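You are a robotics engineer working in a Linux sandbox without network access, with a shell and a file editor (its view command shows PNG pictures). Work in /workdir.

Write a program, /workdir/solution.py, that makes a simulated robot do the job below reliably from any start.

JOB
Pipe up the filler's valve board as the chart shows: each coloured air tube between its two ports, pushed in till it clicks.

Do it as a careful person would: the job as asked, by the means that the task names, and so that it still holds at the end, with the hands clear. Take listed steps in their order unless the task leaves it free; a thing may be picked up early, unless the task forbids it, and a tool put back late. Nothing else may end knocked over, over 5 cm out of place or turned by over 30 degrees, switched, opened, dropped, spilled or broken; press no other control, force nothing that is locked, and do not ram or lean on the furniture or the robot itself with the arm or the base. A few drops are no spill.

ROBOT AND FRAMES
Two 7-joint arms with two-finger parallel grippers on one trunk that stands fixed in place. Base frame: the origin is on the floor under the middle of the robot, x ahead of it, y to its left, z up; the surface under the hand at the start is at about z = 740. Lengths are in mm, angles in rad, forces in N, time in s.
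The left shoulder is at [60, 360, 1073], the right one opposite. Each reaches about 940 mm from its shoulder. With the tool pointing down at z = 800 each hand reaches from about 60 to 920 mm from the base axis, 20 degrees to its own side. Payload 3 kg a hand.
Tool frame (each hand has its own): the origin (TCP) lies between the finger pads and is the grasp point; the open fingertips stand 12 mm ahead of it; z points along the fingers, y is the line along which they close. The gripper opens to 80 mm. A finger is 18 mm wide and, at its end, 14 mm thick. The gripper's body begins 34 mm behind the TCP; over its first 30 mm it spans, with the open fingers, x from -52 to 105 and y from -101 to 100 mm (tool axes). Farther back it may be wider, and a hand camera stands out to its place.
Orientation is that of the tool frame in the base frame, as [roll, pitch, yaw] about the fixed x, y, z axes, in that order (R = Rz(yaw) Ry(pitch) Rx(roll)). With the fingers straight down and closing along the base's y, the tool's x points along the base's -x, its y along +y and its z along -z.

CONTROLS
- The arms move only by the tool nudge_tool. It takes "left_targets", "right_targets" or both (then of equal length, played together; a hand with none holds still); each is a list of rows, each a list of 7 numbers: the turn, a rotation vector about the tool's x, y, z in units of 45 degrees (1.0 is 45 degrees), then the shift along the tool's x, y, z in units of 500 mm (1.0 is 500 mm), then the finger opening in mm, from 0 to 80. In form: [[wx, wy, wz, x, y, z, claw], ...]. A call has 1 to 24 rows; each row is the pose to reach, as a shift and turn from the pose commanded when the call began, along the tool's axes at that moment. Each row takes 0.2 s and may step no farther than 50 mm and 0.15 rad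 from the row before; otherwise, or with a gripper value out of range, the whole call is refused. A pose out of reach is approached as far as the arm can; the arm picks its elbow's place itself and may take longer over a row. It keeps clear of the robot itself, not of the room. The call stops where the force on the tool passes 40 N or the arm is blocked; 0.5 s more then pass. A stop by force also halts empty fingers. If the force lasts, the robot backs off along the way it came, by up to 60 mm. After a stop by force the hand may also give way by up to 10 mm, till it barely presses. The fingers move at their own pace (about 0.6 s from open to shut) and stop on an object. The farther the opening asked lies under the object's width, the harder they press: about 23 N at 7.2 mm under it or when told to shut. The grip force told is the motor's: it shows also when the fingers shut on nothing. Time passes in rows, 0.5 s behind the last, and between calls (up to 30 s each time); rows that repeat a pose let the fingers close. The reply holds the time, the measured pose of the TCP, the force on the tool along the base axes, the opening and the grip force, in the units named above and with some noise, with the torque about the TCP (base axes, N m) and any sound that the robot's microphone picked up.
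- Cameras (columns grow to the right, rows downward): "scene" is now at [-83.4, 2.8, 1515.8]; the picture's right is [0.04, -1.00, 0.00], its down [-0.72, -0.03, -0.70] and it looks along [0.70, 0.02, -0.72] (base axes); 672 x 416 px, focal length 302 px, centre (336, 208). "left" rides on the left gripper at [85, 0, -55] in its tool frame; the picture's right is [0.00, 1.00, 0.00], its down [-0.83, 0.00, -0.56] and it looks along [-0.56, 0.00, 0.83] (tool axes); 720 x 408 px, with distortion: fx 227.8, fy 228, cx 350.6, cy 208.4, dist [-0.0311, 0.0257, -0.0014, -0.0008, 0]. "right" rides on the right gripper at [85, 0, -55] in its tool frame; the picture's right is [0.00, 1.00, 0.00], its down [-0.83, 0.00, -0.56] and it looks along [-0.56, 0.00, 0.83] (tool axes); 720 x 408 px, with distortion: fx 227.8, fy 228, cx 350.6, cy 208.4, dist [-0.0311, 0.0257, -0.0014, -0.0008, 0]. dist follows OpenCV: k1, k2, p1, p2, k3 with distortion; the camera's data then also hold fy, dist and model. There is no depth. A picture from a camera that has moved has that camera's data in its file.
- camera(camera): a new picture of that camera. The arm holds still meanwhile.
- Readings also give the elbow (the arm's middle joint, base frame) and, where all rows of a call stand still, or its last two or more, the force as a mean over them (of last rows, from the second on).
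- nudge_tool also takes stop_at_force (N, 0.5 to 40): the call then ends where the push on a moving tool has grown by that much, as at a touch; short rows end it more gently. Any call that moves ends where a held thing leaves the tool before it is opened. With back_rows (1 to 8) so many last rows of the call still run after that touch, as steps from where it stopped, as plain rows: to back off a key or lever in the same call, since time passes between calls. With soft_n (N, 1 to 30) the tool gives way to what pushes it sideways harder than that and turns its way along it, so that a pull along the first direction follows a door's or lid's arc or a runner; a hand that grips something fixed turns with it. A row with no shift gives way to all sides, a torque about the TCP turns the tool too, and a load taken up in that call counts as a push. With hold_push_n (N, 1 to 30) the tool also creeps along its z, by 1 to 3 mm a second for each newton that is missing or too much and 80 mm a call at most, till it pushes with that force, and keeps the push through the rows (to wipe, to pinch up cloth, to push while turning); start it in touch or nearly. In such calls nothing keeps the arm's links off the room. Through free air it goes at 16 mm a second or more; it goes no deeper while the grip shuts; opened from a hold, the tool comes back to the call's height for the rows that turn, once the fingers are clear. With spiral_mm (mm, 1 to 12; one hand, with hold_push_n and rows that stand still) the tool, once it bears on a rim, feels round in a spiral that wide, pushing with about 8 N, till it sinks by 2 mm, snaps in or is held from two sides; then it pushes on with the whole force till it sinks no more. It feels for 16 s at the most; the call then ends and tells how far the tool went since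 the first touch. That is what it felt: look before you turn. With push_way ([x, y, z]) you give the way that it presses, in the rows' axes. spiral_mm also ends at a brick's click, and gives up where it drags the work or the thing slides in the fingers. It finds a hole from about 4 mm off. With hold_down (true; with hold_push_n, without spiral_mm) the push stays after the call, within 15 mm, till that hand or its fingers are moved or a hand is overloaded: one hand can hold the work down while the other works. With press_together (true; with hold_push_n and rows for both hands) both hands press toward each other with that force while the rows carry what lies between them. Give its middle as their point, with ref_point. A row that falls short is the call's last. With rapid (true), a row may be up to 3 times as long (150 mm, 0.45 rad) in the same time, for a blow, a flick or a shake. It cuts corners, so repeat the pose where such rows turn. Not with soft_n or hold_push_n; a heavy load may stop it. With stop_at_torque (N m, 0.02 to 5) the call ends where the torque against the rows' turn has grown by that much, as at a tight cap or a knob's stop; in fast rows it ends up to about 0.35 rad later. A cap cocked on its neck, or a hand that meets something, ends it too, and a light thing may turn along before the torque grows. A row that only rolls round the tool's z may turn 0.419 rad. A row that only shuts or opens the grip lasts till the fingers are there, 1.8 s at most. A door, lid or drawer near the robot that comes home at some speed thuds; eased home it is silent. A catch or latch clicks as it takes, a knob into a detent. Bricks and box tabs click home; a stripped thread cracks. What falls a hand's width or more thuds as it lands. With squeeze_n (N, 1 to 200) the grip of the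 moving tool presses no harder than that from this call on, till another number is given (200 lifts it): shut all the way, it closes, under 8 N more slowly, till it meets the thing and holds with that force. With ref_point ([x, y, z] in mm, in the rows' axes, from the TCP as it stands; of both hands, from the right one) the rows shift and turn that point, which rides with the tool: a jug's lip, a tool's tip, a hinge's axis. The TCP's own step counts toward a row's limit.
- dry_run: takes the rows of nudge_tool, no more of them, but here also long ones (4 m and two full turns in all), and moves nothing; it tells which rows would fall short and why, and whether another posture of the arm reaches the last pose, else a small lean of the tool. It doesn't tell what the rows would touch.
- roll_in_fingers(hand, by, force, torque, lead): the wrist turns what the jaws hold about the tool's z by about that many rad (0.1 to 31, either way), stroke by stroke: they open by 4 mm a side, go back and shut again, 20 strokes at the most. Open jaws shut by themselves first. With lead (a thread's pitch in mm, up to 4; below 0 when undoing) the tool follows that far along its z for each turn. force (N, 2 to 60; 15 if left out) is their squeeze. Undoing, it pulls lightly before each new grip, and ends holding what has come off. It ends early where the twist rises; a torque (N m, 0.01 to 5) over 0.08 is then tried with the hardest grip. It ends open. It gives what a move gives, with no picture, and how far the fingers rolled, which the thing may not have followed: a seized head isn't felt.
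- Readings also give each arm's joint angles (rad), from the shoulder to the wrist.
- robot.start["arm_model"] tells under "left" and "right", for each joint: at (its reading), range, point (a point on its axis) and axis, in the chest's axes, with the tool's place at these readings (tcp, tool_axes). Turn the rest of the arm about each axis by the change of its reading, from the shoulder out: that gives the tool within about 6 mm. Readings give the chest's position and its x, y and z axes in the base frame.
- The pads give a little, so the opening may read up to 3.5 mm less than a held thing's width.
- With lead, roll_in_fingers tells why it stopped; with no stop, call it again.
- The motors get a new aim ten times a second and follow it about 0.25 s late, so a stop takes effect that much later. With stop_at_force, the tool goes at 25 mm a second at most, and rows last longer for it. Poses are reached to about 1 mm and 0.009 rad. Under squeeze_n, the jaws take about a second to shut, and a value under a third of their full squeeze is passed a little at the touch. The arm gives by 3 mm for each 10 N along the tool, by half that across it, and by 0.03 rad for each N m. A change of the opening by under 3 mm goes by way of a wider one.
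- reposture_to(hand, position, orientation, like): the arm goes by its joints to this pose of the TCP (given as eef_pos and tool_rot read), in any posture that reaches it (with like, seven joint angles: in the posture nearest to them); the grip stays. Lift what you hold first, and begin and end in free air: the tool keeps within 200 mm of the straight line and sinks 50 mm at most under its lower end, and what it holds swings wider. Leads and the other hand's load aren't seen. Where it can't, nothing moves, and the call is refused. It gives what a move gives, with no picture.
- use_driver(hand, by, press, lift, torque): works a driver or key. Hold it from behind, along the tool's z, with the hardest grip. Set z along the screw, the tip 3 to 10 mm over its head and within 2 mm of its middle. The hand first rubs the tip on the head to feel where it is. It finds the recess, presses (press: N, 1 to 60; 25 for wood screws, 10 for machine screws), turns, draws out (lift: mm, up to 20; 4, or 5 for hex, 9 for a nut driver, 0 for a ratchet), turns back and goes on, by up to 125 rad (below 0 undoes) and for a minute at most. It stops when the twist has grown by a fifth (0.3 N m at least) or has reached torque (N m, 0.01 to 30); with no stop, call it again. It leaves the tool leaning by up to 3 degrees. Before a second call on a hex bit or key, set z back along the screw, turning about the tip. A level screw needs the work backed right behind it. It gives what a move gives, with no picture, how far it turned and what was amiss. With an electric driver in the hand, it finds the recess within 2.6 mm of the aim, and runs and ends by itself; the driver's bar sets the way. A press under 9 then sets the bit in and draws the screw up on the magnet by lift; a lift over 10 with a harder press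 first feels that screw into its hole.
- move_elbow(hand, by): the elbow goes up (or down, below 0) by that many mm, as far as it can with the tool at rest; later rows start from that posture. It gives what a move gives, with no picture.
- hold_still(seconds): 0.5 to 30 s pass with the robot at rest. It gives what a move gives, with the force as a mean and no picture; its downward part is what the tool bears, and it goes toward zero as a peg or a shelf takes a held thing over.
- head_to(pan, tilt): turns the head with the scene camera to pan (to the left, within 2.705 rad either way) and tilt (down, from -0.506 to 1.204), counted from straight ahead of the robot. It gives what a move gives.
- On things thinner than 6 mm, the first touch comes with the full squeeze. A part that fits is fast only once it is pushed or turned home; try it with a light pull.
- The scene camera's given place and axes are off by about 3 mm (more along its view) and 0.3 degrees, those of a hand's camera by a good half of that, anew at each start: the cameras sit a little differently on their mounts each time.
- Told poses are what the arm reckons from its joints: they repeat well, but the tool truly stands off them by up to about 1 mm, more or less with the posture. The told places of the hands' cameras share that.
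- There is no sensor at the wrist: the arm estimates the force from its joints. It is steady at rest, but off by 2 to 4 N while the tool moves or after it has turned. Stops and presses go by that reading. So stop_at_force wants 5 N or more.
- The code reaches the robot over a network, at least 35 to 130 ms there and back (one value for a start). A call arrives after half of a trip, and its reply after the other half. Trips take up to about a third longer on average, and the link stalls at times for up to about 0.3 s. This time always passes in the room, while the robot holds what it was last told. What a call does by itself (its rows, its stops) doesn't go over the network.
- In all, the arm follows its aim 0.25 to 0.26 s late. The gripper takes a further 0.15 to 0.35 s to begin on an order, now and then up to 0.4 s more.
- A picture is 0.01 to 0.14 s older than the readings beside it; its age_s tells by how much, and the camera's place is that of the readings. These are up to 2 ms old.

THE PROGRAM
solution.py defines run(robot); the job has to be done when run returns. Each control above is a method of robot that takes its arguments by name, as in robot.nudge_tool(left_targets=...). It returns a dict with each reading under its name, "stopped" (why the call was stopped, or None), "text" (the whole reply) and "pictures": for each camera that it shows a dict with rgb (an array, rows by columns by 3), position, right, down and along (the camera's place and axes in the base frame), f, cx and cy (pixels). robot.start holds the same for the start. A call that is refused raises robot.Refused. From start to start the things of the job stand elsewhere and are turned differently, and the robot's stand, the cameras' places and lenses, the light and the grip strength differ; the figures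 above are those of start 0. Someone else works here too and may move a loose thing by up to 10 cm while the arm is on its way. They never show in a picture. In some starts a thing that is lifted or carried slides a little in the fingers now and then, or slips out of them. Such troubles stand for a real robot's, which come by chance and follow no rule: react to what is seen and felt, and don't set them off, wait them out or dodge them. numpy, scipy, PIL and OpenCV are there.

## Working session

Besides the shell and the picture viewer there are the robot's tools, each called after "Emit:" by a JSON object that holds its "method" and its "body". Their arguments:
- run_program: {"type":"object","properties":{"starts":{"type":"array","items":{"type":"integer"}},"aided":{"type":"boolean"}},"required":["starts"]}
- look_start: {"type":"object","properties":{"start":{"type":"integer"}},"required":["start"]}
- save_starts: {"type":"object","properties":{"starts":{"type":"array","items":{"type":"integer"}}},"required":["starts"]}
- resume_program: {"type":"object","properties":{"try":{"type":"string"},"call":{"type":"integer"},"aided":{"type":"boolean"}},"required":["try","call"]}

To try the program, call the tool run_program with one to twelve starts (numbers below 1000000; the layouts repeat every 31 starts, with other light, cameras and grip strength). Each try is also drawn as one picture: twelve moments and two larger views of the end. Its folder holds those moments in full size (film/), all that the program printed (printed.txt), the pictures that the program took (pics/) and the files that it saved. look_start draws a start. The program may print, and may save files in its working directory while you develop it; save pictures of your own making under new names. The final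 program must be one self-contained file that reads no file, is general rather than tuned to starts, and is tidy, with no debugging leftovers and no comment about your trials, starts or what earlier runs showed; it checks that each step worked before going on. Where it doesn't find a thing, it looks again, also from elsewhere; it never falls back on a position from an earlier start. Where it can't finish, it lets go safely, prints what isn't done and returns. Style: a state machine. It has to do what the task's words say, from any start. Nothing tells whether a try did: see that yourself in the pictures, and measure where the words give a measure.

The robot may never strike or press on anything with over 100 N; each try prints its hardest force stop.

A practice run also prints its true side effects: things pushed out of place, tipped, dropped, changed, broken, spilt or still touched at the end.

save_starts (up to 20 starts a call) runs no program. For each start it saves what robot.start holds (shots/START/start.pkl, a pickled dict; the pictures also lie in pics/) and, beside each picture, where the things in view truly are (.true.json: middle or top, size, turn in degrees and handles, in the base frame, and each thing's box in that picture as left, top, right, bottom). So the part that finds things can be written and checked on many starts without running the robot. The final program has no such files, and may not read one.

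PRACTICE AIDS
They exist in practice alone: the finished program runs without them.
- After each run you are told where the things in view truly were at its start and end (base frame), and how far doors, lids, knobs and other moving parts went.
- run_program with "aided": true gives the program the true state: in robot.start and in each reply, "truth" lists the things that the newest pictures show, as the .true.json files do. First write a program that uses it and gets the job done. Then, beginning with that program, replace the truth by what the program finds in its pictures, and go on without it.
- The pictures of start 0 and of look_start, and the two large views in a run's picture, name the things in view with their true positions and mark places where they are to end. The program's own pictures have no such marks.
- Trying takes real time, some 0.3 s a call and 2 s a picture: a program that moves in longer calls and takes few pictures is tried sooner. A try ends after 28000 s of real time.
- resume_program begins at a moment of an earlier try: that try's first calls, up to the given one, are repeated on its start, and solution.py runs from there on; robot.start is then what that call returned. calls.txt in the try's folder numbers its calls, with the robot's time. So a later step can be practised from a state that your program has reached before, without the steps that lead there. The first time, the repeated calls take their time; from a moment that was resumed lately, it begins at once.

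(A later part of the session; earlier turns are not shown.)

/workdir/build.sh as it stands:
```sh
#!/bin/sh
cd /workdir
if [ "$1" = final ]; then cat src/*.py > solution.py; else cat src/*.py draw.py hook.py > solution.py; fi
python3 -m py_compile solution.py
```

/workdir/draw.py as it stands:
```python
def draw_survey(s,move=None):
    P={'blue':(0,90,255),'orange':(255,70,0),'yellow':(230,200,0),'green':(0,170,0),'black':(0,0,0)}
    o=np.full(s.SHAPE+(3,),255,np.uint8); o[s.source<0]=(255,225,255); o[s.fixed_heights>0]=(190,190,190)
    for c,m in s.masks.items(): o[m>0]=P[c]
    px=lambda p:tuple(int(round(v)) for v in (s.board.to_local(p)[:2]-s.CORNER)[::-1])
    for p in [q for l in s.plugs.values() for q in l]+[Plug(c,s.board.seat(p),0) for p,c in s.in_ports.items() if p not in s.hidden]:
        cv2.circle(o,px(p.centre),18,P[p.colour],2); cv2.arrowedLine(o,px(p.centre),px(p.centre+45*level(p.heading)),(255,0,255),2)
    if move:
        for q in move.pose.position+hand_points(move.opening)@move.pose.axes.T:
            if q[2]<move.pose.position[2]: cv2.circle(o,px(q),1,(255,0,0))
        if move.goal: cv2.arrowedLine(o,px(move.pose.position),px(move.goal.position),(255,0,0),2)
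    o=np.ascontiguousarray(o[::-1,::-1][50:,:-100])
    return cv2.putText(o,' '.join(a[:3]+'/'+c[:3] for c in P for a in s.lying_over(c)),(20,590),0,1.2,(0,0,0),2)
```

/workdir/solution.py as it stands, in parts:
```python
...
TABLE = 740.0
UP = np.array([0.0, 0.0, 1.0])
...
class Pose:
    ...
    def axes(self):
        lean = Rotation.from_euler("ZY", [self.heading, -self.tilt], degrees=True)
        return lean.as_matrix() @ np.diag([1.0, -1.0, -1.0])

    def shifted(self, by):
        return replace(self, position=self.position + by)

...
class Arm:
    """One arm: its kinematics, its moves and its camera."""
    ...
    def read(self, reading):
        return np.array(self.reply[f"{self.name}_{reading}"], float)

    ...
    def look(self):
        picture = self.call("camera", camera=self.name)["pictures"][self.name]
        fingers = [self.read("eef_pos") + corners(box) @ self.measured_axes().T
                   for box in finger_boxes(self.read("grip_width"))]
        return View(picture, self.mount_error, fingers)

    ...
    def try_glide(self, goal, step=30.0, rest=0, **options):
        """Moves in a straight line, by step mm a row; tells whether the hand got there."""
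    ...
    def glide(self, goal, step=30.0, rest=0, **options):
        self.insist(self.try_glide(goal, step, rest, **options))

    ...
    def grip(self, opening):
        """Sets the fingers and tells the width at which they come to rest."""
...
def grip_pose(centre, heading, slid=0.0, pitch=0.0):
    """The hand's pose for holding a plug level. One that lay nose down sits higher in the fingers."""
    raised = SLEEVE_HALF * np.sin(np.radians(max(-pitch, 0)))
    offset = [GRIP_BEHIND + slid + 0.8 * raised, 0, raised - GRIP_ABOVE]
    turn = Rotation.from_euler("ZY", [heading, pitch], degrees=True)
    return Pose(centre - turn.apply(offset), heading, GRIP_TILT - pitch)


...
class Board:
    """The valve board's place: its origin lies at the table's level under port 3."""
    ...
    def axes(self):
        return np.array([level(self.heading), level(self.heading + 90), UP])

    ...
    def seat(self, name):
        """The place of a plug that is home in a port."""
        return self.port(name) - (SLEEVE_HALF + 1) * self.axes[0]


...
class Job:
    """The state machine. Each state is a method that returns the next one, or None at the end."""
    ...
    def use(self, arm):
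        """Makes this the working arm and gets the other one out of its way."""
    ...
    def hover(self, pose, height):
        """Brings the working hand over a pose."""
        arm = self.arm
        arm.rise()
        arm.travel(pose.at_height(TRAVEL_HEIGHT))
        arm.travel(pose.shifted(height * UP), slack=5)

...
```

```bash
cd /workdir && cat src/6_job.py
```

```text
class Job:
    """The state machine. Each state is a method that returns the next one, or None at the end."""

    MOST_MOVES = 60
    MOST_TROUBLES = 30

    def __init__(self, robot):
        self.robot = robot
        self.arms = [Arm(robot, "left"), Arm(robot, "right")]
        self.board = self.chart = self.survey = self.planner = self.move = None
        self.clicked = {}
        self.tried = []
        self.vain_looks = 0
        self.troubles = 0

    def run(self):
        state = self.locate_board
        while state:
            try:
                state = state()
            except (Trouble, self.robot.Refused) as trouble:
                print(f"{state.__name__}: {trouble}")
                self.troubles += 1
                state = self.recover
        self.report()

    def use(self, arm):
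        """Makes this the working arm and gets the other one out of its way."""
        for other in self.arms:
            if other is not arm:
                self.arm = other
                other.park()
        self.arm = arm
        return arm

    def locate_board(self):
        lookouts = (0, 590, 0), (1, 590, -80), (0, 520, 150), (1, 500, -200), (0, 650, 60)
        for index, x, y in lookouts:
            arm = self.use(self.arms[index])
            arm.rise()
            arm.travel(Pose(np.array([x, y, TABLE + 200]), 180.0 * arm.side, -12.0))
            self.board = find_board(arm.look())
            if self.board:
                return self.measure_ports
        print("The valve board was not found.")
        return self.finish

    def measure_ports(self):
        """Fits the board's place and the cameras' mounts to the port rings, roughly and then finely."""
        shots = [(arm, view) for arm in self.arms for view in self.port_views(self.use(arm))]
        for _ in range(2):
            sightings = []
            for arm, shot in shots:
                view = View(shot.picture, arm.mount_error, shot.fingers)
                abreast = self.board.to_local(view.position)[1]
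                rings = [(name, find_ring(view, self.board, name))
                         for name, y in PORTS.items() if abs(y - abreast) < 150]
                sightings += [(arm.name, view.picture, *ring) for ring in rings if ring[1] is not None]
            if min(sum(sighting[0] == arm.name for sighting in sightings) for arm in self.arms) < 5:
                raise Trouble("too few ports showed")
            self.board, errors = fit_board(self.board, sightings)
            for arm in self.arms:
                arm.mount_error = errors[arm.name]
        return self.study_chart

    def port_views(self, arm):
        """Yields views of the ports from near by, with the camera upright and upside down."""
        lanes = (230, 70) if arm.side > 0 else (-150, -20)
        shift = 12 * self.troubles
        for x, z, heading, tilt, order in ((-80, 110, 180, -15, lanes), (-115, 90, 0, 27, lanes[::-1])):
            poses = [self.board.pose(x - shift, y, z + shift, heading * arm.side, tilt) for y in order]
            poses = [pose for pose in poses if arm.posture(pose) is not None]
            arm.rise()
            for pose in poses[:1]:
                arm.travel(replace(pose.at_height(TRAVEL_HEIGHT), tilt=tilt / 2))
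            for pose in poses:
                arm.travel(pose, slack=20)
                yield arm.look()

    def study_chart(self):
        lookouts = (1, -110, 40, 200), (0, -90, 80, 180), (1, -160, 20, 230), (0, -130, 60, 250)
        for index, x, y, z in lookouts:
            arm = self.use(self.arms[index])
            arm.rise()
            arm.travel(self.board.pose(x, y, z, 180 * arm.side, -35))
            self.chart = read_chart(arm.look(), self.board)
            if self.chart:
                return self.survey_table
        print("The chart could not be read.")
        return self.finish

    def survey_table(self):
        """Looks the table over with both hands; after a look in vain, from other places."""
        dx, dy, dz = ((0, 0, 0), (35, -45, -20), (-25, 40, 20))[self.vain_looks % 3]
        views = []
        for arm in sorted(self.arms, key=lambda arm: arm is not self.arm):
            rows = (-98, -340) if not views else (-340, -98)
            self.arm = arm
            arm.rise()
            if arm.opening < 80:
                arm.grip(80)
            y = 50 + (170 + dy) * arm.side
            for x in rows:
                arm.travel(self.board.pose(x + dx, y, 200 + dz, 180 * arm.side, 12))
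                views.append(arm.look())
        self.take_in(views)
        popped = any("pop" in arm.sounds for arm in self.arms)
        gone = self.survey.hidden if popped else self.survey.fallen_out()
        if gone:
            self.clicked = {port: colour for port, colour in self.clicked.items() if port not in gone}
            self.take_in(views)
        for arm in self.arms:
            arm.sounds.clear()
        return self.choose

    def take_in(self, views):
        self.survey = Survey(self.board, views, self.clicked)
        self.planner = Planner(self.arms, self.chart, self.survey, self.tried)

    def choose(self):
        if len(self.clicked) == len(PORTS) or len(self.tried) >= self.MOST_MOVES:
            return self.finish
        self.move = next(filter(None, self.planner.moves(self.vain_looks < 2)), None)
        if self.move is None:
            self.vain_looks += 1
            return self.survey_table if self.vain_looks < 4 else self.finish
        self.vain_looks = 0
        self.tried.append(self.move)
        self.use(self.move.arm)
        return getattr(self, self.move.state)

    def hover(self, pose, height):
        """Brings the working hand over a pose."""
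        arm = self.arm
        arm.rise()
        arm.travel(pose.at_height(TRAVEL_HEIGHT))
        arm.travel(pose.shifted(height * UP), slack=5)

    def come_down(self, pose):
        """Lowers the hand onto a pose, feeling its way over the last part."""
        arm = self.arm
        arm.glide(pose.at_height(arm.pose.position[2]))
        arm.glide(pose.shifted(25 * UP), step=20)
        arm.try_glide(pose, step=5, rest=1, stop_at_force=9)
        if np.linalg.norm(arm.read("eef_pos") - pose.position) > 3:
            raise Trouble("something is under the hand")

    def rake(self):
        arm, move = self.arm, self.move
        arm.grip(0)
        self.hover(move.pose, 70)
        self.come_down(move.pose)
        arm.try_glide(move.goal, step=8, stop_at_force=10)
        arm.glide(arm.pose.shifted(8 * level(arm.pose.heading) + 4 * UP))
        return self.survey_table

    def shift(self):
        arm, move = self.arm, self.move
        arm.grip(move.opening)
        self.hover(move.pose, 70)
        self.come_down(move.pose)
        if arm.grip(0) < 1.5:
            raise Trouble(f"the fingers missed the {move.colour} tube")
        lift = (40 if self.care() else 60) * UP
        arm.glide(move.pose.toward(move.goal, 0.05).shifted(lift), step=15, **self.care())
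        arm.glide(move.goal.shifted(lift), step=15, **self.care())
        return self.put_down

    def pick_up(self):
        """Looks at the plug from just above, takes it and checks the grip."""
        arm, move = self.arm, self.move
        pose = move.pose
        self.hover(pose, 70)
        self.take_in([*self.survey.views, arm.look()])
        poses = [grip_pose(plug.centre, wrapped(plug.heading, pose.heading))
                 for plug in self.survey.plugs[move.colour]]
        pose = min(poses, key=lambda near: np.linalg.norm(near.position - pose.position), default=None)
        if (pose is None or np.linalg.norm(pose.position - move.pose.position) > 15
                or abs(pose.heading - move.pose.heading) > 25):
            raise Trouble(f"the {move.colour} plug is not where it was")
        opening = self.planner.grip_opening(move.colour, pose)
        if opening is None:
            self.tried.append(move)
            return self.choose
        arm.grip(opening)
        self.come_down(pose)
        if not 12 < arm.grip(0) < 15.5:
            raise Trouble(f"the fingers did not shut on the {move.colour} plug alone")
        arm.glide(pose.shifted(45 * UP), step=12)
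        self.check_grip()
        return self.bend_round if self.survey.ends_in(move.colour) else self.lay_out

    def measure_slide(self):
        """How far ahead of its usual place the plug sits in the fingers."""
        arm, colour = self.arm, self.move.colour
        along = level(arm.pose.heading)
        usual = arm.read("eef_pos") + GRIP_BEHIND * along - GRIP_ABOVE * UP
        self.check_grip()
        plug = fit_plug(arm.look(), Plug(colour, usual, arm.pose.heading), (8, 2, 0), 0.03)
        if plug.score < (0.12 if colour == "black" else 0.25):
            raise Trouble(f"the {colour} plug does not show in the fingers")
        slid = (plug.centre - usual) @ along
        if abs(slid) > 6.5:
            raise Trouble(f"the {colour} plug has slid in the fingers")
        return slid

    def check_grip(self):
        if self.arm.read("grip_width") < 10:
            raise Trouble(f"the {self.move.colour} plug slipped out")

    def carry(self, goal, slowly=False):
        """Takes the held plug to a pose in free air, or as near to it as the arm gets."""
        arm = self.arm
        arrived = arm.try_glide(goal, step=12) if slowly else arm.try_travel(goal, slack=25)
        arm.insist(arrived or not arm.reply["stopped"])
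        self.check_grip()

    def approach_pose(self):
        return self.planner.seat_pose(self.move.port).shifted(-50 * self.board.axes[0] + 40 * UP)

    def lay_out(self):
        """Lifts the tube clear of the others and lays it from a free spot to the port."""
        arm, move = self.arm, self.move
        length = TUBE_LENGTHS[move.colour]
        spot = self.planner.landing(move.colour, move.port).centre
        approach = self.approach_pose()
        heading = heading_of(approach.position - spot)
        top = Pose(spot + 85 * level(heading) + (length + 30) * UP, heading, GRIP_TILT)
        if arm.posture(top) is None:
            top.heading = self.board.heading + 20 * arm.side
        arm.rise()
        places = [arm.pose.toward(top, share).position for share in (0.5, 0.65, 0.8)]
        in_reach = (place for place in places if arm.stretch(place) < 600)
        hoist = replace(top, position=next(in_reach, top.position))
        self.carry(hoist.at_height(TABLE + 0.75 * length))
        self.carry(hoist.at_height(top.position[2]), slowly=True)
        for ahead, down in ((0, 0), (25, 75), (115, 110)):
            self.carry(top.shifted(ahead * level(heading) - down * UP), slowly=True)
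        self.carry(approach)
        return self.insert

    def bend_round(self):
        """Brings the second plug round in a bow, on the side away from the first."""
        arm, move = self.arm, self.move
        first = PORTS[self.planner.other_port(move.colour, move.port)]
        aside = max(110, 0.8 * abs(PORTS[move.port] - first))
        bow = self.board.pose(-0.56 * TUBE_LENGTHS[move.colour], first + arm.side * aside, 100,
                              90 * arm.side, GRIP_TILT)
        if arm.side * (arm.pose.heading - bow.heading) > 0:
            self.carry(bow)
        self.carry(self.approach_pose().shifted([-25, -10 * arm.side, 0] @ self.board.axes))
        arm.glide(self.approach_pose())
        return self.insert

    def insert(self):
        """Brings the stem to its port; where it jams, tries again as if the plug were pitched."""
        arm, move, inward = self.arm, self.move, self.board.axes[0]
        slid = self.measure_slide()
        seems_nose_down = slid < -1.2
        for pitch in (-6, -14, 3) if seems_nose_down else (-2, -11, 7):
            pose = grip_pose(self.board.seat(move.port), self.board.heading, slid, pitch)
            arm.glide(pose.shifted(-24 * inward), step=15)
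            arm.glide(pose.shifted(-13 * inward), step=6, rest=1)
            if self.push_home():
                return self.let_go
        raise Trouble(f"the {move.colour} plug did not go into port {move.port}")

    def push_home(self):
        """Tells whether a pushed plug clicks and withstands a light pull; if not, draws it back."""
        arm, move, inward = self.arm, self.move, self.board.axes[0]
        self.check_grip()
        arm.sounds -= CLICKS
        way = (arm.axes.T @ inward).tolist()
        arm.try_glide(arm.pose, rest=2, hold_push_n=20, spiral_mm=5, push_way=way)
        pushed = arm.pose
        arm.try_glide(pushed.shifted(-5 * inward), step=2, rest=2)
        given = (pushed.position - arm.read("eef_pos")) @ inward
        if arm.sounds & CLICKS and (given < 4 or "pop" not in arm.sounds):
            self.clicked[move.port] = move.colour
            arm.try_glide(pushed.shifted(-given * inward))
            return True
        self.check_grip()
        arm.glide(pushed.shifted(-18 * inward), step=2)
        return False

    def let_go(self):
        arm = self.arm
        arm.grip(24)
        arm.glide(arm.pose.shifted(30 * UP - 3 * self.board.axes[0]), step=10)
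        return self.survey_table

    def put_down(self):
        """Lays what the hand holds on the table, clear of the board and the edges, and lets go."""
        arm, move, survey = self.arm, self.move, self.survey
        x, y, z = self.board.to_local(arm.pose.position)
        if move.state == "pick_up" and not survey.ends_in(move.colour):
            y = np.clip(y, survey.right_edge + 220, survey.left_edge - 350)
            arm.rise(TABLE + 70)
            if z > 250:
                arm.try_glide(self.board.pose(-260, y, z, 0, GRIP_TILT), step=12)
            arm.try_travel(self.board.pose(-100, y, 70, 0, GRIP_TILT + 10), slack=10)
        else:
            y = np.clip(y, survey.right_edge + 110, survey.left_edge - 110)
            arm.rise(TABLE + 50)
            over = self.board.to_base([min(x, -160), y, np.clip(z, 50, 80)])
            arm.try_glide(replace(arm.pose, position=over), step=20, **self.care())
        arm.try_glide(arm.pose.at_height(TABLE + 18), step=5, stop_at_force=8)
        arm.grip(arm.read("grip_width") + 16)
        arm.try_glide(arm.pose.shifted(40 * UP), step=10)
        return self.survey_table

    def care(self):
        """The force at which a move is to stop while the tube in the hand has an end in."""
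        return {"stop_at_force": 9} if self.survey.ends_in(self.move.colour) else {}

    def recover(self):
        """Lets go safely, lifts the hand and begins anew with a look."""
        arm = self.arm
        try:
            if arm.opening == 0 and arm.read("grip_width") > 1.5 and arm.pose.position[2] > TABLE + 25:
                self.put_down()
            elif arm.opening == 0:
                arm.grip(self.move.opening)
            arm.rise()
        except (Trouble, self.robot.Refused) as trouble:
            print(f"recover: {trouble}")
        if self.troubles > (self.MOST_TROUBLES if self.chart else 4):
            return self.finish
        return self.survey_table if self.chart else self.locate_board

    def finish(self):
        for arm in sorted(self.arms, key=lambda arm: arm is not self.arm):
            try:
                arm.park()
            except (Trouble, self.robot.Refused) as trouble:
                print(f"finish: {trouble}")

    def report(self):
        if not self.chart:
            print("Not done: no tube is fitted.")
            return
        missing = [f"{colour} into port {port}" for colour, ports in self.chart.items()
                   for port in ports if port not in self.clicked]
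        print("Not done: " + ", ".join(missing) if missing else "All ten plugs clicked home.")


def run(robot):
    Job(robot).run()
```

```bash
cd /workdir && grep -n "class Board" -A40 src/3_view.py; ls; ls shots | head -40 | tr '\n' ' '; grep -n "def fallen_out" -B3 -A25 src/4_survey.py; grep -n "hidden\|in_ports" src/*.py
```

```text
104:class Board:
105-    """The valve board's place: its origin lies at the table's level under port 3."""
106-    origin: np.ndarray
107-    heading: float
108-
109-    @property
110-    def axes(self):
111-        return np.array([level(self.heading), level(self.heading + 90), UP])
112-
113-    def to_base(self, points):
114-        return self.origin + np.asarray(points, float) @ self.axes
115-
116-    def to_local(self, points):
117-        return (points - self.origin) @ self.axes.T
118-
119-    def port(self, name):
120-        return self.to_base([0, PORTS[name], PORT_HEIGHT])
121-
122-    def pose(self, x, y, z, heading, tilt):
123-        return Pose(self.to_base([x, y, z]), self.heading + heading, tilt)
124-
125-    def seat(self, name):
126-        """The place of a plug that is home in a port."""
127-        return self.port(name) - (SLEEVE_HALF + 1) * self.axes[0]
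128-
129-
130-def find_board(view):
131-    """Finds the row of blue port rings by its spacing."""
132-    blue = cv2.GaussianBlur(view.likeness("blue"), (0, 0), 1.5)
133-    _, _, stats, middles = cv2.connectedComponentsWithStats((blue > 0.4).astype(np.uint8))
134-    ring_sized = (stats[:, 4] > 8) & (stats[:, 2:4].max(axis=1) < 30)
135-    if ring_sized.sum() < 7:
136-        return None
137-    rings = view.on_plane(middles[ring_sized], (TABLE + PORT_HEIGHT) * UP, UP)
138-    best, found = 7.0, None
139-    for heading in np.arange(-30, 30.1, 0.5):
140-        row = np.outer(list(PORTS.values()), level(heading + 90))
141-        gaps = np.linalg.norm(rings[:, None, None] + row[:, None] - rings, axis=-1).min(axis=-1)
142-        scores = np.exp(-gaps ** 2 / 70).sum(axis=1)
143-        if scores.max() > best:
144-            best, found = scores.max(), Board(rings[scores.argmax()] - PORT_HEIGHT * UP, heading)
__pycache__
base.py
boards.pkl
build.sh
dev.py
draw.py
e.py
ed.py
hook.py
inject.py
inject2.py
keep
land.py
lib.py
m.py
pics
rep.py
runs
shots
sim.py
solution.py
src
start0
sv.py
t.py
t10.py
t11.py
t12.py
t13.py
t14.py
t15.py
t16.py
t2.py
t3.py
t4.py
t5.py
t6.py
t7.py
t8.py
t9.py
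v
0 1 10 11 12 13 14 15 16 17 18 19 2 20 21 22 23 24 25 26 27 28 29 3 30 4 5 6 7 8 9 94-        seen_in = set(self.ends_in(colour)) - self.hidden
95-        return sorted(plugs, key=lambda plug: -plug.score)[:2 - len(seen_in)]
96-
97:    def fallen_out(self):
98-        """The ports whose plugs do not show in them, but on the table."""
99-        return {port for colour in COLOURS for port in self.ends_in(colour)
100-                if port in self.hidden and len(self.plugs[colour] + self.ends_in(colour)) > 2}
101-
102-    def ends_in(self, colour):
103-        return [port for port in self.in_ports if self.in_ports[port] == colour]
104-
105-    @remembered
106-    def tube_points(self, colour):
107-        """Points along a tube's thin part, about 10 mm apart, each with the tube's heading there."""
108-        thin = self.masks[colour] & ~cv2.dilate(self.thick[colour], disc(12))
109-        cells = np.argwhere(without_specks(thin))
110-        _, firsts = np.unique(cells // 10, axis=0, return_index=True)
111-        points = []
112-        for cell in cells[firsts]:
113-            near = cells[np.linalg.norm(cells - cell, axis=1) < 13]
114-            if len(near) > 70:
115-                sizes, ways = np.linalg.eigh(np.cov(near.T))
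116-                point = self.to_base(near.mean(axis=0), TUBE_RADIUS)
117-                if sizes[1] > 5 * sizes[0] and all(np.linalg.norm(point - p) > 6 for p, _ in points):
118-                    points.append((point, heading_of(ways[:, 1]) + self.board.heading))
119-        return points
120-
121-    @remembered
122-    def lying_over(self, colour):
src/4_survey.py:10:    def __init__(self, board, views, in_ports):
src/4_survey.py:11:        self.board, self.views, self.in_ports = board, views, dict(in_ports)
src/4_survey.py:12:        self.hidden = {port for port in in_ports if not self.shows_plug(port)}
src/4_survey.py:14:                                  for port in self.in_ports]]
src/4_survey.py:43:        plug = fit_plug(view, Plug(self.in_ports[port], seat, self.board.heading), (5, 2, 0))
src/4_survey.py:94:        seen_in = set(self.ends_in(colour)) - self.hidden
src/4_survey.py:100:                if port in self.hidden and len(self.plugs[colour] + self.ends_in(colour)) > 2}
src/4_survey.py:103:        return [port for port in self.in_ports if self.in_ports[port] == colour]
src/4_survey.py:162:        for port in self.in_ports:
src/6_job.py:109:        gone = self.survey.hidden if popped else self.survey.fallen_out()
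```

```bash
cd /workdir && cat > probe.py <<'EOF'


def run(robot):
    np.set_printoptions(precision=1, suppress=True)
    job = Job(robot)
    old = Arm.call
    def call(self, control, **k):
        r = old(self, control, **k)
        h = [l for l in r['text'].split('\n') if 'heard' in l]
        if h or r.get('stopped'): print('   ', control, h, str(r.get('stopped'))[:110])
        return r
    Arm.call = call
    job.board = Board(np.array([760.0, -94.3, TABLE]), 0.0)
    arm = job.use(job.arms[1])
    inward = job.board.axes[0]
    for port in '23':
        pose = grip_pose(job.board.seat(port), 0, 0, -2)
        arm.grip(24)
        job.hover(pose.shifted(-10*inward), 50)
        arm.glide(pose.shifted(25*UP-3*inward), step=10)
        arm.look()
        arm.glide(pose.shifted(-3*inward), step=5, rest=1)
        print(port, 'grip', arm.grip(0), arm.read('eef_pos'), arm.read('contact_force'))
        p = arm.pose
        for d in (-2, -4, -6, 0, 3, 6, 0):
            arm.try_glide(p.shifted(d*inward), step=2, rest=3)
            print(port, d, arm.read('eef_pos'), arm.read('contact_force'))
        arm.grip(24)
        arm.glide(pose.shifted(25*UP-3*inward), step=10)
        arm.look()
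EOF
cat src/*.py probe.py > solution.py
```

```text
(no output)
```

Emit:
{"method": "resume_program", "body": {"try": "021_start216", "call": 766}}

```text
start 216: the program crashed; ended at 1329 s after 1 calls; force stops 1, the hardest at 40 N; side effects: none; picture: runs/022_start216/film.png
truly, at the start (base frame, mm): blue air tube middle [525.0, 26.0, 745.0]; blue plug middle [532.0, 255.0, 747.0], turned 178.0 degrees; blue plug middle [565.0, -197.0, 747.0], turned 23.0 degrees; orange air tube middle [523.0, -130.0, 743.0]; orange plug middle [549.0, 99.0, 747.0], turned -4.0 degrees; orange plug middle [490.0, -359.0, 747.0], turned 174.0 degrees; yellow air tube middle [677.0, 51.0, 746.0]; yellow plug middle [623.0, 233.0, 747.0], turned -166.0 degrees; yellow plug middle [746.0, -127.0, 749.0], turned 10.0 degrees; green air tube middle [731.0, -166.0, 745.0]; green plug middle [752.0, 33.0, 748.0], turned 173.0 degrees; green plug middle [738.0, -366.0, 747.0], turned 7.0 degrees; black air tube middle [719.0, -40.0, 744.0]; black plug middle [698.0, 129.0, 747.0], turned -178.0 degrees; black plug middle [757.0, -206.0, 747.0], turned 15.0 degrees; cylinder middle [613.0, -440.0, 781.0], turned 90.0 degrees
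truly, at the end (base frame, mm): blue air tube middle [640.0, 105.0, 757.0]; blue plug middle [745.0, 225.0, 777.0], turned 55.0 degrees; blue plug middle [744.0, -19.0, 778.0], turned 143.0 degrees; orange air tube middle [638.0, 28.0, 761.0]; orange plug middle [745.0, 150.0, 778.0], turned -90.0 degrees; orange plug middle [745.0, -95.0, 778.0], turned -90.0 degrees; yellow air tube middle [650.0, 4.0, 759.0]; yellow plug middle [744.0, 80.0, 778.0], turned 89.0 degrees; yellow plug middle [743.0, -58.0, 777.0], turned 93.0 degrees; green air tube middle [646.0, -217.0, 759.0]; green plug middle [744.0, -303.0, 778.0], turned 83.0 degrees; green plug middle [745.0, -133.0, 778.0], turned 122.0 degrees; black air tube middle [654.0, -210.0, 766.0]; black plug middle [745.0, -171.0, 777.0], turned 91.0 degrees; black plug middle [745.0, -247.0, 778.0], turned 90.0 degrees; check valve middle [547.0, -440.0, 763.0], turned 90.0 degrees
Traceback (most recent call last):
  File "solution.py", line 1466, in run
    arm.grip(24)
    ~~~~~~~~^^^^
  File "solution.py", line 273, in grip
    self.try_glide(self.pose, rest=2)
    ~~~~~~~~~~~~~~^^^^^^^^^^^^^^^^^^^
  File "solution.py", line 245, in try_glide
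    self.reply = self.call("nudge_tool", **{f"{self.name}_targets": rows}, **options)
                 ~~~~~~~~~^^^^^^^^^^^^^^^^^^^^^^^^^^^^^^^^^^^^^^^^^^^^^^^^^^^^^^^^^^^
  File "solution.py", line 1456, in call
    r = old(self, control, **k)
  File "solution.py", line 145, in call
    reply = getattr(self.robot, control)(**arguments)
Refused: row 1 steps farther than a row can; nothing moved
```

```bash
cd /workdir && sed -i 's/^    job.board = Board/    for a in job.arms: a.arrived(a.pose, True)\n    job.board = Board/' probe.py && cat src/*.py probe.py > solution.py
```

```text
(no output)
```

Emit:
{"method": "resume_program", "body": {"try": "021_start216", "call": 766}}

```text
start 216: the program ran to its end; ended at 1385 s after 36 calls; force stops 0; side effects: none; picture: runs/023_start216/film.png
truly, at the start (base frame, mm): blue air tube middle [525.0, 26.0, 745.0]; blue plug middle [532.0, 255.0, 747.0], turned 178.0 degrees; blue plug middle [565.0, -197.0, 747.0], turned 23.0 degrees; orange air tube middle [523.0, -130.0, 743.0]; orange plug middle [549.0, 99.0, 747.0], turned -4.0 degrees; orange plug middle [490.0, -359.0, 747.0], turned 174.0 degrees; yellow air tube middle [677.0, 51.0, 746.0]; yellow plug middle [623.0, 233.0, 747.0], turned -166.0 degrees; yellow plug middle [746.0, -127.0, 749.0], turned 10.0 degrees; green air tube middle [731.0, -166.0, 745.0]; green plug middle [752.0, 33.0, 748.0], turned 173.0 degrees; green plug middle [738.0, -366.0, 747.0], turned 7.0 degrees; black air tube middle [719.0, -40.0, 744.0]; black plug middle [698.0, 129.0, 747.0], turned -178.0 degrees; black plug middle [757.0, -206.0, 747.0], turned 15.0 degrees; cylinder middle [613.0, -440.0, 781.0], turned 90.0 degrees
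truly, at the end (base frame, mm): blue air tube middle [640.0, 105.0, 757.0]; blue plug middle [745.0, 225.0, 777.0], turned 55.0 degrees; blue plug middle [744.0, -19.0, 778.0], turned 144.0 degrees; orange air tube middle [639.0, 29.0, 761.0]; orange plug middle [745.0, 150.0, 778.0], turned -90.0 degrees; orange plug middle [746.0, -95.0, 778.0], turned -90.0 degrees; yellow air tube middle [650.0, 6.0, 759.0]; yellow plug middle [744.0, 80.0, 778.0], turned 89.0 degrees; yellow plug middle [746.0, -57.0, 777.0], turned 89.0 degrees; green air tube middle [646.0, -217.0, 759.0]; green plug middle [744.0, -303.0, 778.0], turned 83.0 degrees; green plug middle [745.0, -133.0, 778.0], turned 122.0 degrees; black air tube middle [654.0, -210.0, 766.0]; black plug middle [745.0, -171.0, 777.0], turned 91.0 degrees; black plug middle [745.0, -247.0, 778.0], turned 90.0 degrees; chart middle [937.0, -42.0, 873.0], turned -90.0 degrees
2 grip 13.7 [738.6 -56.6 786.1] [ 0.6  2.3 -0.3]
2 -2 [738.6 -56.6 786.1] [ 6.5  3.2 -0.7]
2 -4 [737.9 -56.6 785.9] [10.3  3.6 -0.9]
    nudge_tool ['heard: pop'] None
2 -6 [732.6 -56.3 785.9] [ 1.8 -0.6 -1.3]
2 0 [735.6 -56.7 785.9] [-8.3 -0.9  0.1]
2 3 [738.4 -56.5 786. ] [-9.5 -1.4  0.1]
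    nudge_tool ['heard: snap'] None
2 6 [741.  -56.5 786.4] [-12.9  -3.1   0.3]
2 0 [740.8 -56.6 786.3] [ 5.9  0.1 -2. ]
3 grip 13.7 [738.9 -94.6 785.7] [ 1.7 -1.  -1.6]
3 -2 [738.9 -94.6 785.7] [ 7.2  0.5 -1.7]
3 -4 [738.2 -94.6 786. ] [10.3  1.5 -1.1]
3 -6 [733.9 -94.6 785.8] [ 5.5  1.3 -1.3]
3 0 [735.3 -94.3 785.7] [-8.7 -2.1  2. ]
3 3 [738.9 -94.4 785.8] [-9.7 -2.7  1.8]
3 6 [740.1 -94.4 785.9] [-15.1  -3.6   2.7]
3 0 [740.  -94.5 785.8] [ 2.4  0.5 -0.9]
```

```bash
cd /workdir && python3 - <<'EOF'
s=open('probe.py').read()
s=s.replace("for port in '23':","for port in '4':")
s=s.replace("for d in (-2, -4, -6, 0, 3, 6, 0):","for d in (2,4,6,8,4,1,0,-1,-2,-3,-3.5,-4,-4.5,-5,-6,-7,-8,-9,-6,-3,0,1,1.5,2,2.5,3,3.5,4,4.5,5,6,8,2):")
s=s.replace("        arm.look()\n","")
open('probe2.py','w').write(s)
EOF
cat src/*.py probe2.py > solution.py
```

```text
(no output)
```

Emit:
{"method": "resume_program", "body": {"try": "021_start216", "call": 766}}

```text
start 216: the program ran to its end; ended at 1395 s after 42 calls; force stops 0; side effects: none; picture: runs/024_start216/film.png
truly, at the start (base frame, mm): blue air tube middle [525.0, 26.0, 745.0]; blue plug middle [532.0, 255.0, 747.0], turned 178.0 degrees; blue plug middle [565.0, -197.0, 747.0], turned 23.0 degrees; orange air tube middle [523.0, -130.0, 743.0]; orange plug middle [549.0, 99.0, 747.0], turned -4.0 degrees; orange plug middle [490.0, -359.0, 747.0], turned 174.0 degrees; yellow air tube middle [677.0, 51.0, 746.0]; yellow plug middle [623.0, 233.0, 747.0], turned -166.0 degrees; yellow plug middle [746.0, -127.0, 749.0], turned 10.0 degrees; green air tube middle [731.0, -166.0, 745.0]; green plug middle [752.0, 33.0, 748.0], turned 173.0 degrees; green plug middle [738.0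, -366.0, 747.0], turned 7.0 degrees; black air tube middle [719.0, -40.0, 744.0]; black plug middle [698.0, 129.0, 747.0], turned -178.0 degrees; black plug middle [757.0, -206.0, 747.0], turned 15.0 degrees; cylinder middle [613.0, -440.0, 781.0], turned 90.0 degrees
truly, at the end (base frame, mm): blue air tube middle [640.0, 105.0, 757.0]; blue plug middle [745.0, 225.0, 777.0], turned 55.0 degrees; blue plug middle [744.0, -19.0, 778.0], turned 143.0 degrees; orange air tube middle [638.0, 28.0, 761.0]; orange plug middle [745.0, 150.0, 778.0], turned -90.0 degrees; orange plug middle [745.0, -95.0, 778.0], turned -90.0 degrees; yellow air tube middle [650.0, 4.0, 759.0]; yellow plug middle [744.0, 80.0, 778.0], turned 89.0 degrees; yellow plug middle [743.0, -58.0, 777.0], turned 93.0 degrees; green air tube middle [646.0, -217.0, 759.0]; green plug middle [744.0, -303.0, 778.0], turned 82.0 degrees; green plug middle [746.0, -133.0, 778.0], turned 100.0 degrees; black air tube middle [654.0, -210.0, 766.0]; black plug middle [745.0, -171.0, 777.0], turned 91.0 degrees; black plug middle [745.0, -247.0, 778.0], turned 90.0 degrees; chart middle [937.0, -42.0, 873.0], turned -90.0 degrees
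4 grip 13.7 [ 738.8 -132.5  785.7] [-0.3  0.5 -0.7]
4 2 [ 738.8 -132.5  785.7] [-6.2  0.4  0. ]
4 4 [ 739.9 -132.2  785.9] [-9.5 -1.4  1.5]
4 6 [ 740.2 -132.2  786. ] [-14.4  -3.1   2.2]
4 8 [ 740.8 -132.3  786.1] [-19.6  -2.5   3.7]
4 4 [ 740.8 -132.4  786. ] [-5.5  1.4 -0.1]
4 1 [ 740.7 -132.4  785.9] [ 3.5  1.5 -1.5]
4 0 [ 740.7 -132.4  785.9] [ 4.4  0.9 -1.6]
4 -1 [ 740.7 -132.4  785.9] [ 6.7  1.  -1.3]
4 -2 [ 740.6 -132.4  785.9] [ 9.7  0.9 -1.4]
4 -3 [ 739.7 -132.3  785.9] [ 9.6  1.9 -2. ]
4 -3.5 [ 738.9 -132.5  785.9] [10.6  1.6 -2.3]
4 -4 [ 738.  -132.3  785.9] [10.1  1.6 -2.4]
4 -4.5 [ 738.  -132.3  785.9] [10.1  2.  -2.3]
4 -5 [ 737.2 -132.4  786.1] [11.6  1.9 -1.4]
4 -6 [ 734.3 -132.5  785.9] [ 5.   1.2 -1.6]
    nudge_tool ['heard: pop'] None
4 -7 [ 732.1 -132.4  785.7] [ 0.8 -0.1 -2.3]
4 -8 [ 730.8 -132.5  786. ] [ 2.2  0.5 -1.7]
4 -9 [ 729.9 -132.3  785.8] [ 1.2  0.3 -1.5]
4 -6 [ 732.3 -132.3  786.3] [-2.   0.7 -1.6]
4 -3 [ 734.4 -132.4  786.2] [-5.5  0.8  0.7]
4 0 [ 736.  -132.4  786.3] [-11.3  -1.    0.4]
4 1 [ 736.3 -132.3  786.2] [-12.6  -1.4   0.9]
4 1.5 [ 736.3 -132.3  786.2] [-11.7  -1.5   0.4]
4 2 [ 736.6 -132.3  786.2] [-13.5  -1.5   0.7]
    nudge_tool ['heard: snap'] None
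4 2.5 [ 739.2 -132.4  786.3] [-9.8 -1.6  1.3]
4 3 [ 739.2 -132.4  786.3] [-9.7 -1.4  1.5]
4 3.5 [ 739.4 -132.5  786.3] [-10.3   0.    1.2]
4 4 [ 740.6 -132.4  786.3] [-9.8 -0.6  0.6]
4 4.5 [ 740.6 -132.4  786.3] [-9.7 -0.6  0.7]
4 5 [ 740.7 -132.4  786.3] [-14.2  -0.9   1.6]
4 6 [ 740.7 -132.4  786.3] [-14.1  -0.7   1.9]
4 8 [ 740.8 -132.4  786.4] [-20.7  -1.9   3.1]
4 2 [ 740.7 -132.5  786.2] [-4.5  2.6 -1.5]
```

```bash
cd /workdir
cat dev.py | head -60; cat t15.py | head -40; cat rep.py; cat ed.py
```

```text
import cv2, json, numpy as np, glob
np.set_printoptions(precision=2,suppress=True,linewidth=160)
def load(path):
    path=path.replace('.png','')
    d=json.load(open(path+'.json')); d['rgb']=cv2.imread(path+'.png')[...,::-1].copy(); return d
class Cam:
    def __init__(s,d):
        if isinstance(d,str): d=load(d)
        s.rgb=d['rgb']; s.p=np.array(d['position'],float); s.R=np.array([d['right'],d['down'],d['along']],float)
        s.K=np.array([[d['f'],0,d['cx']],[0,d.get('fy',d['f']),d['cy']],[0,0,1.]]); s.dist=np.array(d.get('dist',[0]*5),float)
    def rays(s,uv):
        n=cv2.undistortPoints(np.array(uv,float).reshape(-1,1,2),s.K,s.dist).reshape(-1,2)
        r=np.c_[n,np.ones(len(n))]@s.R
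        return r/np.linalg.norm(r,axis=1)[:,None]
    def plane(s,uv,ax,val):
        r=s.rays(uv); return s.p+r*((val-s.p[ax])/r[:,ax])[:,None]
    def proj(s,P):
        c=(np.array(P,float).reshape(-1,3)-s.p)@s.R.T
        return cv2.projectPoints(c,np.zeros(3),np.zeros(3),s.K,s.dist)[0].reshape(-1,2)
    def ortho(s,o,u,v,w,h):
        X,Y=np.meshgrid(np.arange(w),np.arange(h))
        P=np.array(o)+X[...,None]*np.array(u)+Y[...,None]*np.array(v)
        m=s.proj(P).reshape(h,w,2).astype(np.float32)
        return cv2.remap(s.rgb,m[...,0],m[...,1],cv2.INTER_CUBIC)
def tri(obs):
    A=0;b=0
    for c,uv in obs:
        r=c.rays(uv)[0]; M=np.eye(3)-np.outer(r,r); A=A+M; b=b+M@c.p
    P=np.linalg.solve(A,b)
    return P,[np.round(c.proj(P)[0]-uv,1) for c,uv in obs]
def save(n,im): cv2.imwrite('v/'+n+'.png',np.ascontiguousarray(im[...,::-1]))
def grid(im,step,x0,dx,y0,dy):
    im=im.copy(); o=im.copy()
    for i,x in enumerate(range(0,im.shape[1],step)):
        cv2.line(o,(x,0),(x,im.shape[0]),(255,0,255),1); cv2.putText(im,str(x0+i*dx),(x,10),0,.35,(255,0,0))
    for i,y in enumerate(range(0,im.shape[0],step)):
        cv2.line(o,(0,y),(im.shape[1],y),(255,0,255),1); cv2.putText(im,str(y0+i*dy),(0,y),0,.35,(255,0,0))
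    return cv2.addWeighted(im,.8,o,.2,0)
def pics(run):
    import os
    d=run if run.startswith('runs') else sorted(glob.glob('runs/'+run+'*'))[-1]
    F=sorted((f for f in glob.glob(d+'/pics/*.png') if '/000_' not in f),key=lambda f:int(os.path.basename(f).split('_')[0]))
    N=[int(l.split()[0]) for l in open(d+'/calls.txt') if l.strip().endswith('camera')]
    return dict(zip(N[::-1],F[::-1]))
import glob,re,numpy as np
R=[]
for f in sorted(glob.glob('runs/01[0-7]*/log.txt')):
    L=open(f).read().split('\n')
    for i,l in enumerate(L):
        if 'pick_up' in l and '->' in l: mv=' '.join(l.split('->')[1].split()[1:4]); first=len(l.split(' in ')[1].split(' ')[0])%2==0
        if 'held [' in l and 'tilt' in l:
            v=list(map(float,re.findall(r'-?\d+\.?\d*',l.split('held')[1])))
            res=''
            for k in L[i+1:]:
                if '->' in k: break
                if 'pull' in k: res+='T' if 'True' in k else 'f'
            R.append((v[8],v[0],v[0]-v[5],v[2]-v[7],v[4],res,mv,first,f.split('/')[1],l[1:].split()[0]))
for r in sorted(R):
    if abs(r[0]-90)>5: print('tilt %3.0f meas %4.1f true x %4.1f z %5.1f w%.1f'%r[:5],*r[5:])
a=np.array([r[:5] for r in R if abs(r[0]-90)<=2]); print(len(a),a.mean(0),a.std(0))
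import pickle; pickle.dump(R,open('/tmp/held.pkl','wb'))
import sys,glob,re
for d in sorted(glob.glob('runs/'+sys.argv[1]+'*')):
    out=[];odd=[]
    for l in open(d+'/log.txt'):
        m=re.search(r'^\[(\d+).*-> (\w+) ?(\w+)? ?(\w+)? ?(\w+)?',l)
        if m: out.append(m[5]+m[3][0] if m[2]=='pick_up' else m[2][:2]+'-'+(m[4] or '')[:3]+'@'+m[1])
        elif re.search('EXC|REFUSED|stopped',l): odd.append('      '+l.strip()[:210])
    print(d[5:],' '.join(out),l.strip()); odd and print('\n'.join(odd))
def edit(p,*pairs):
    s=open(p).read()
    for a,b in pairs:
        if isinstance(a,tuple): a=s[s.index(a[0]):s.index(a[1],s.index(a[0]))]
        assert a in s,a
        s=s.replace(a,b)
    open(p,'w').write(s)
```

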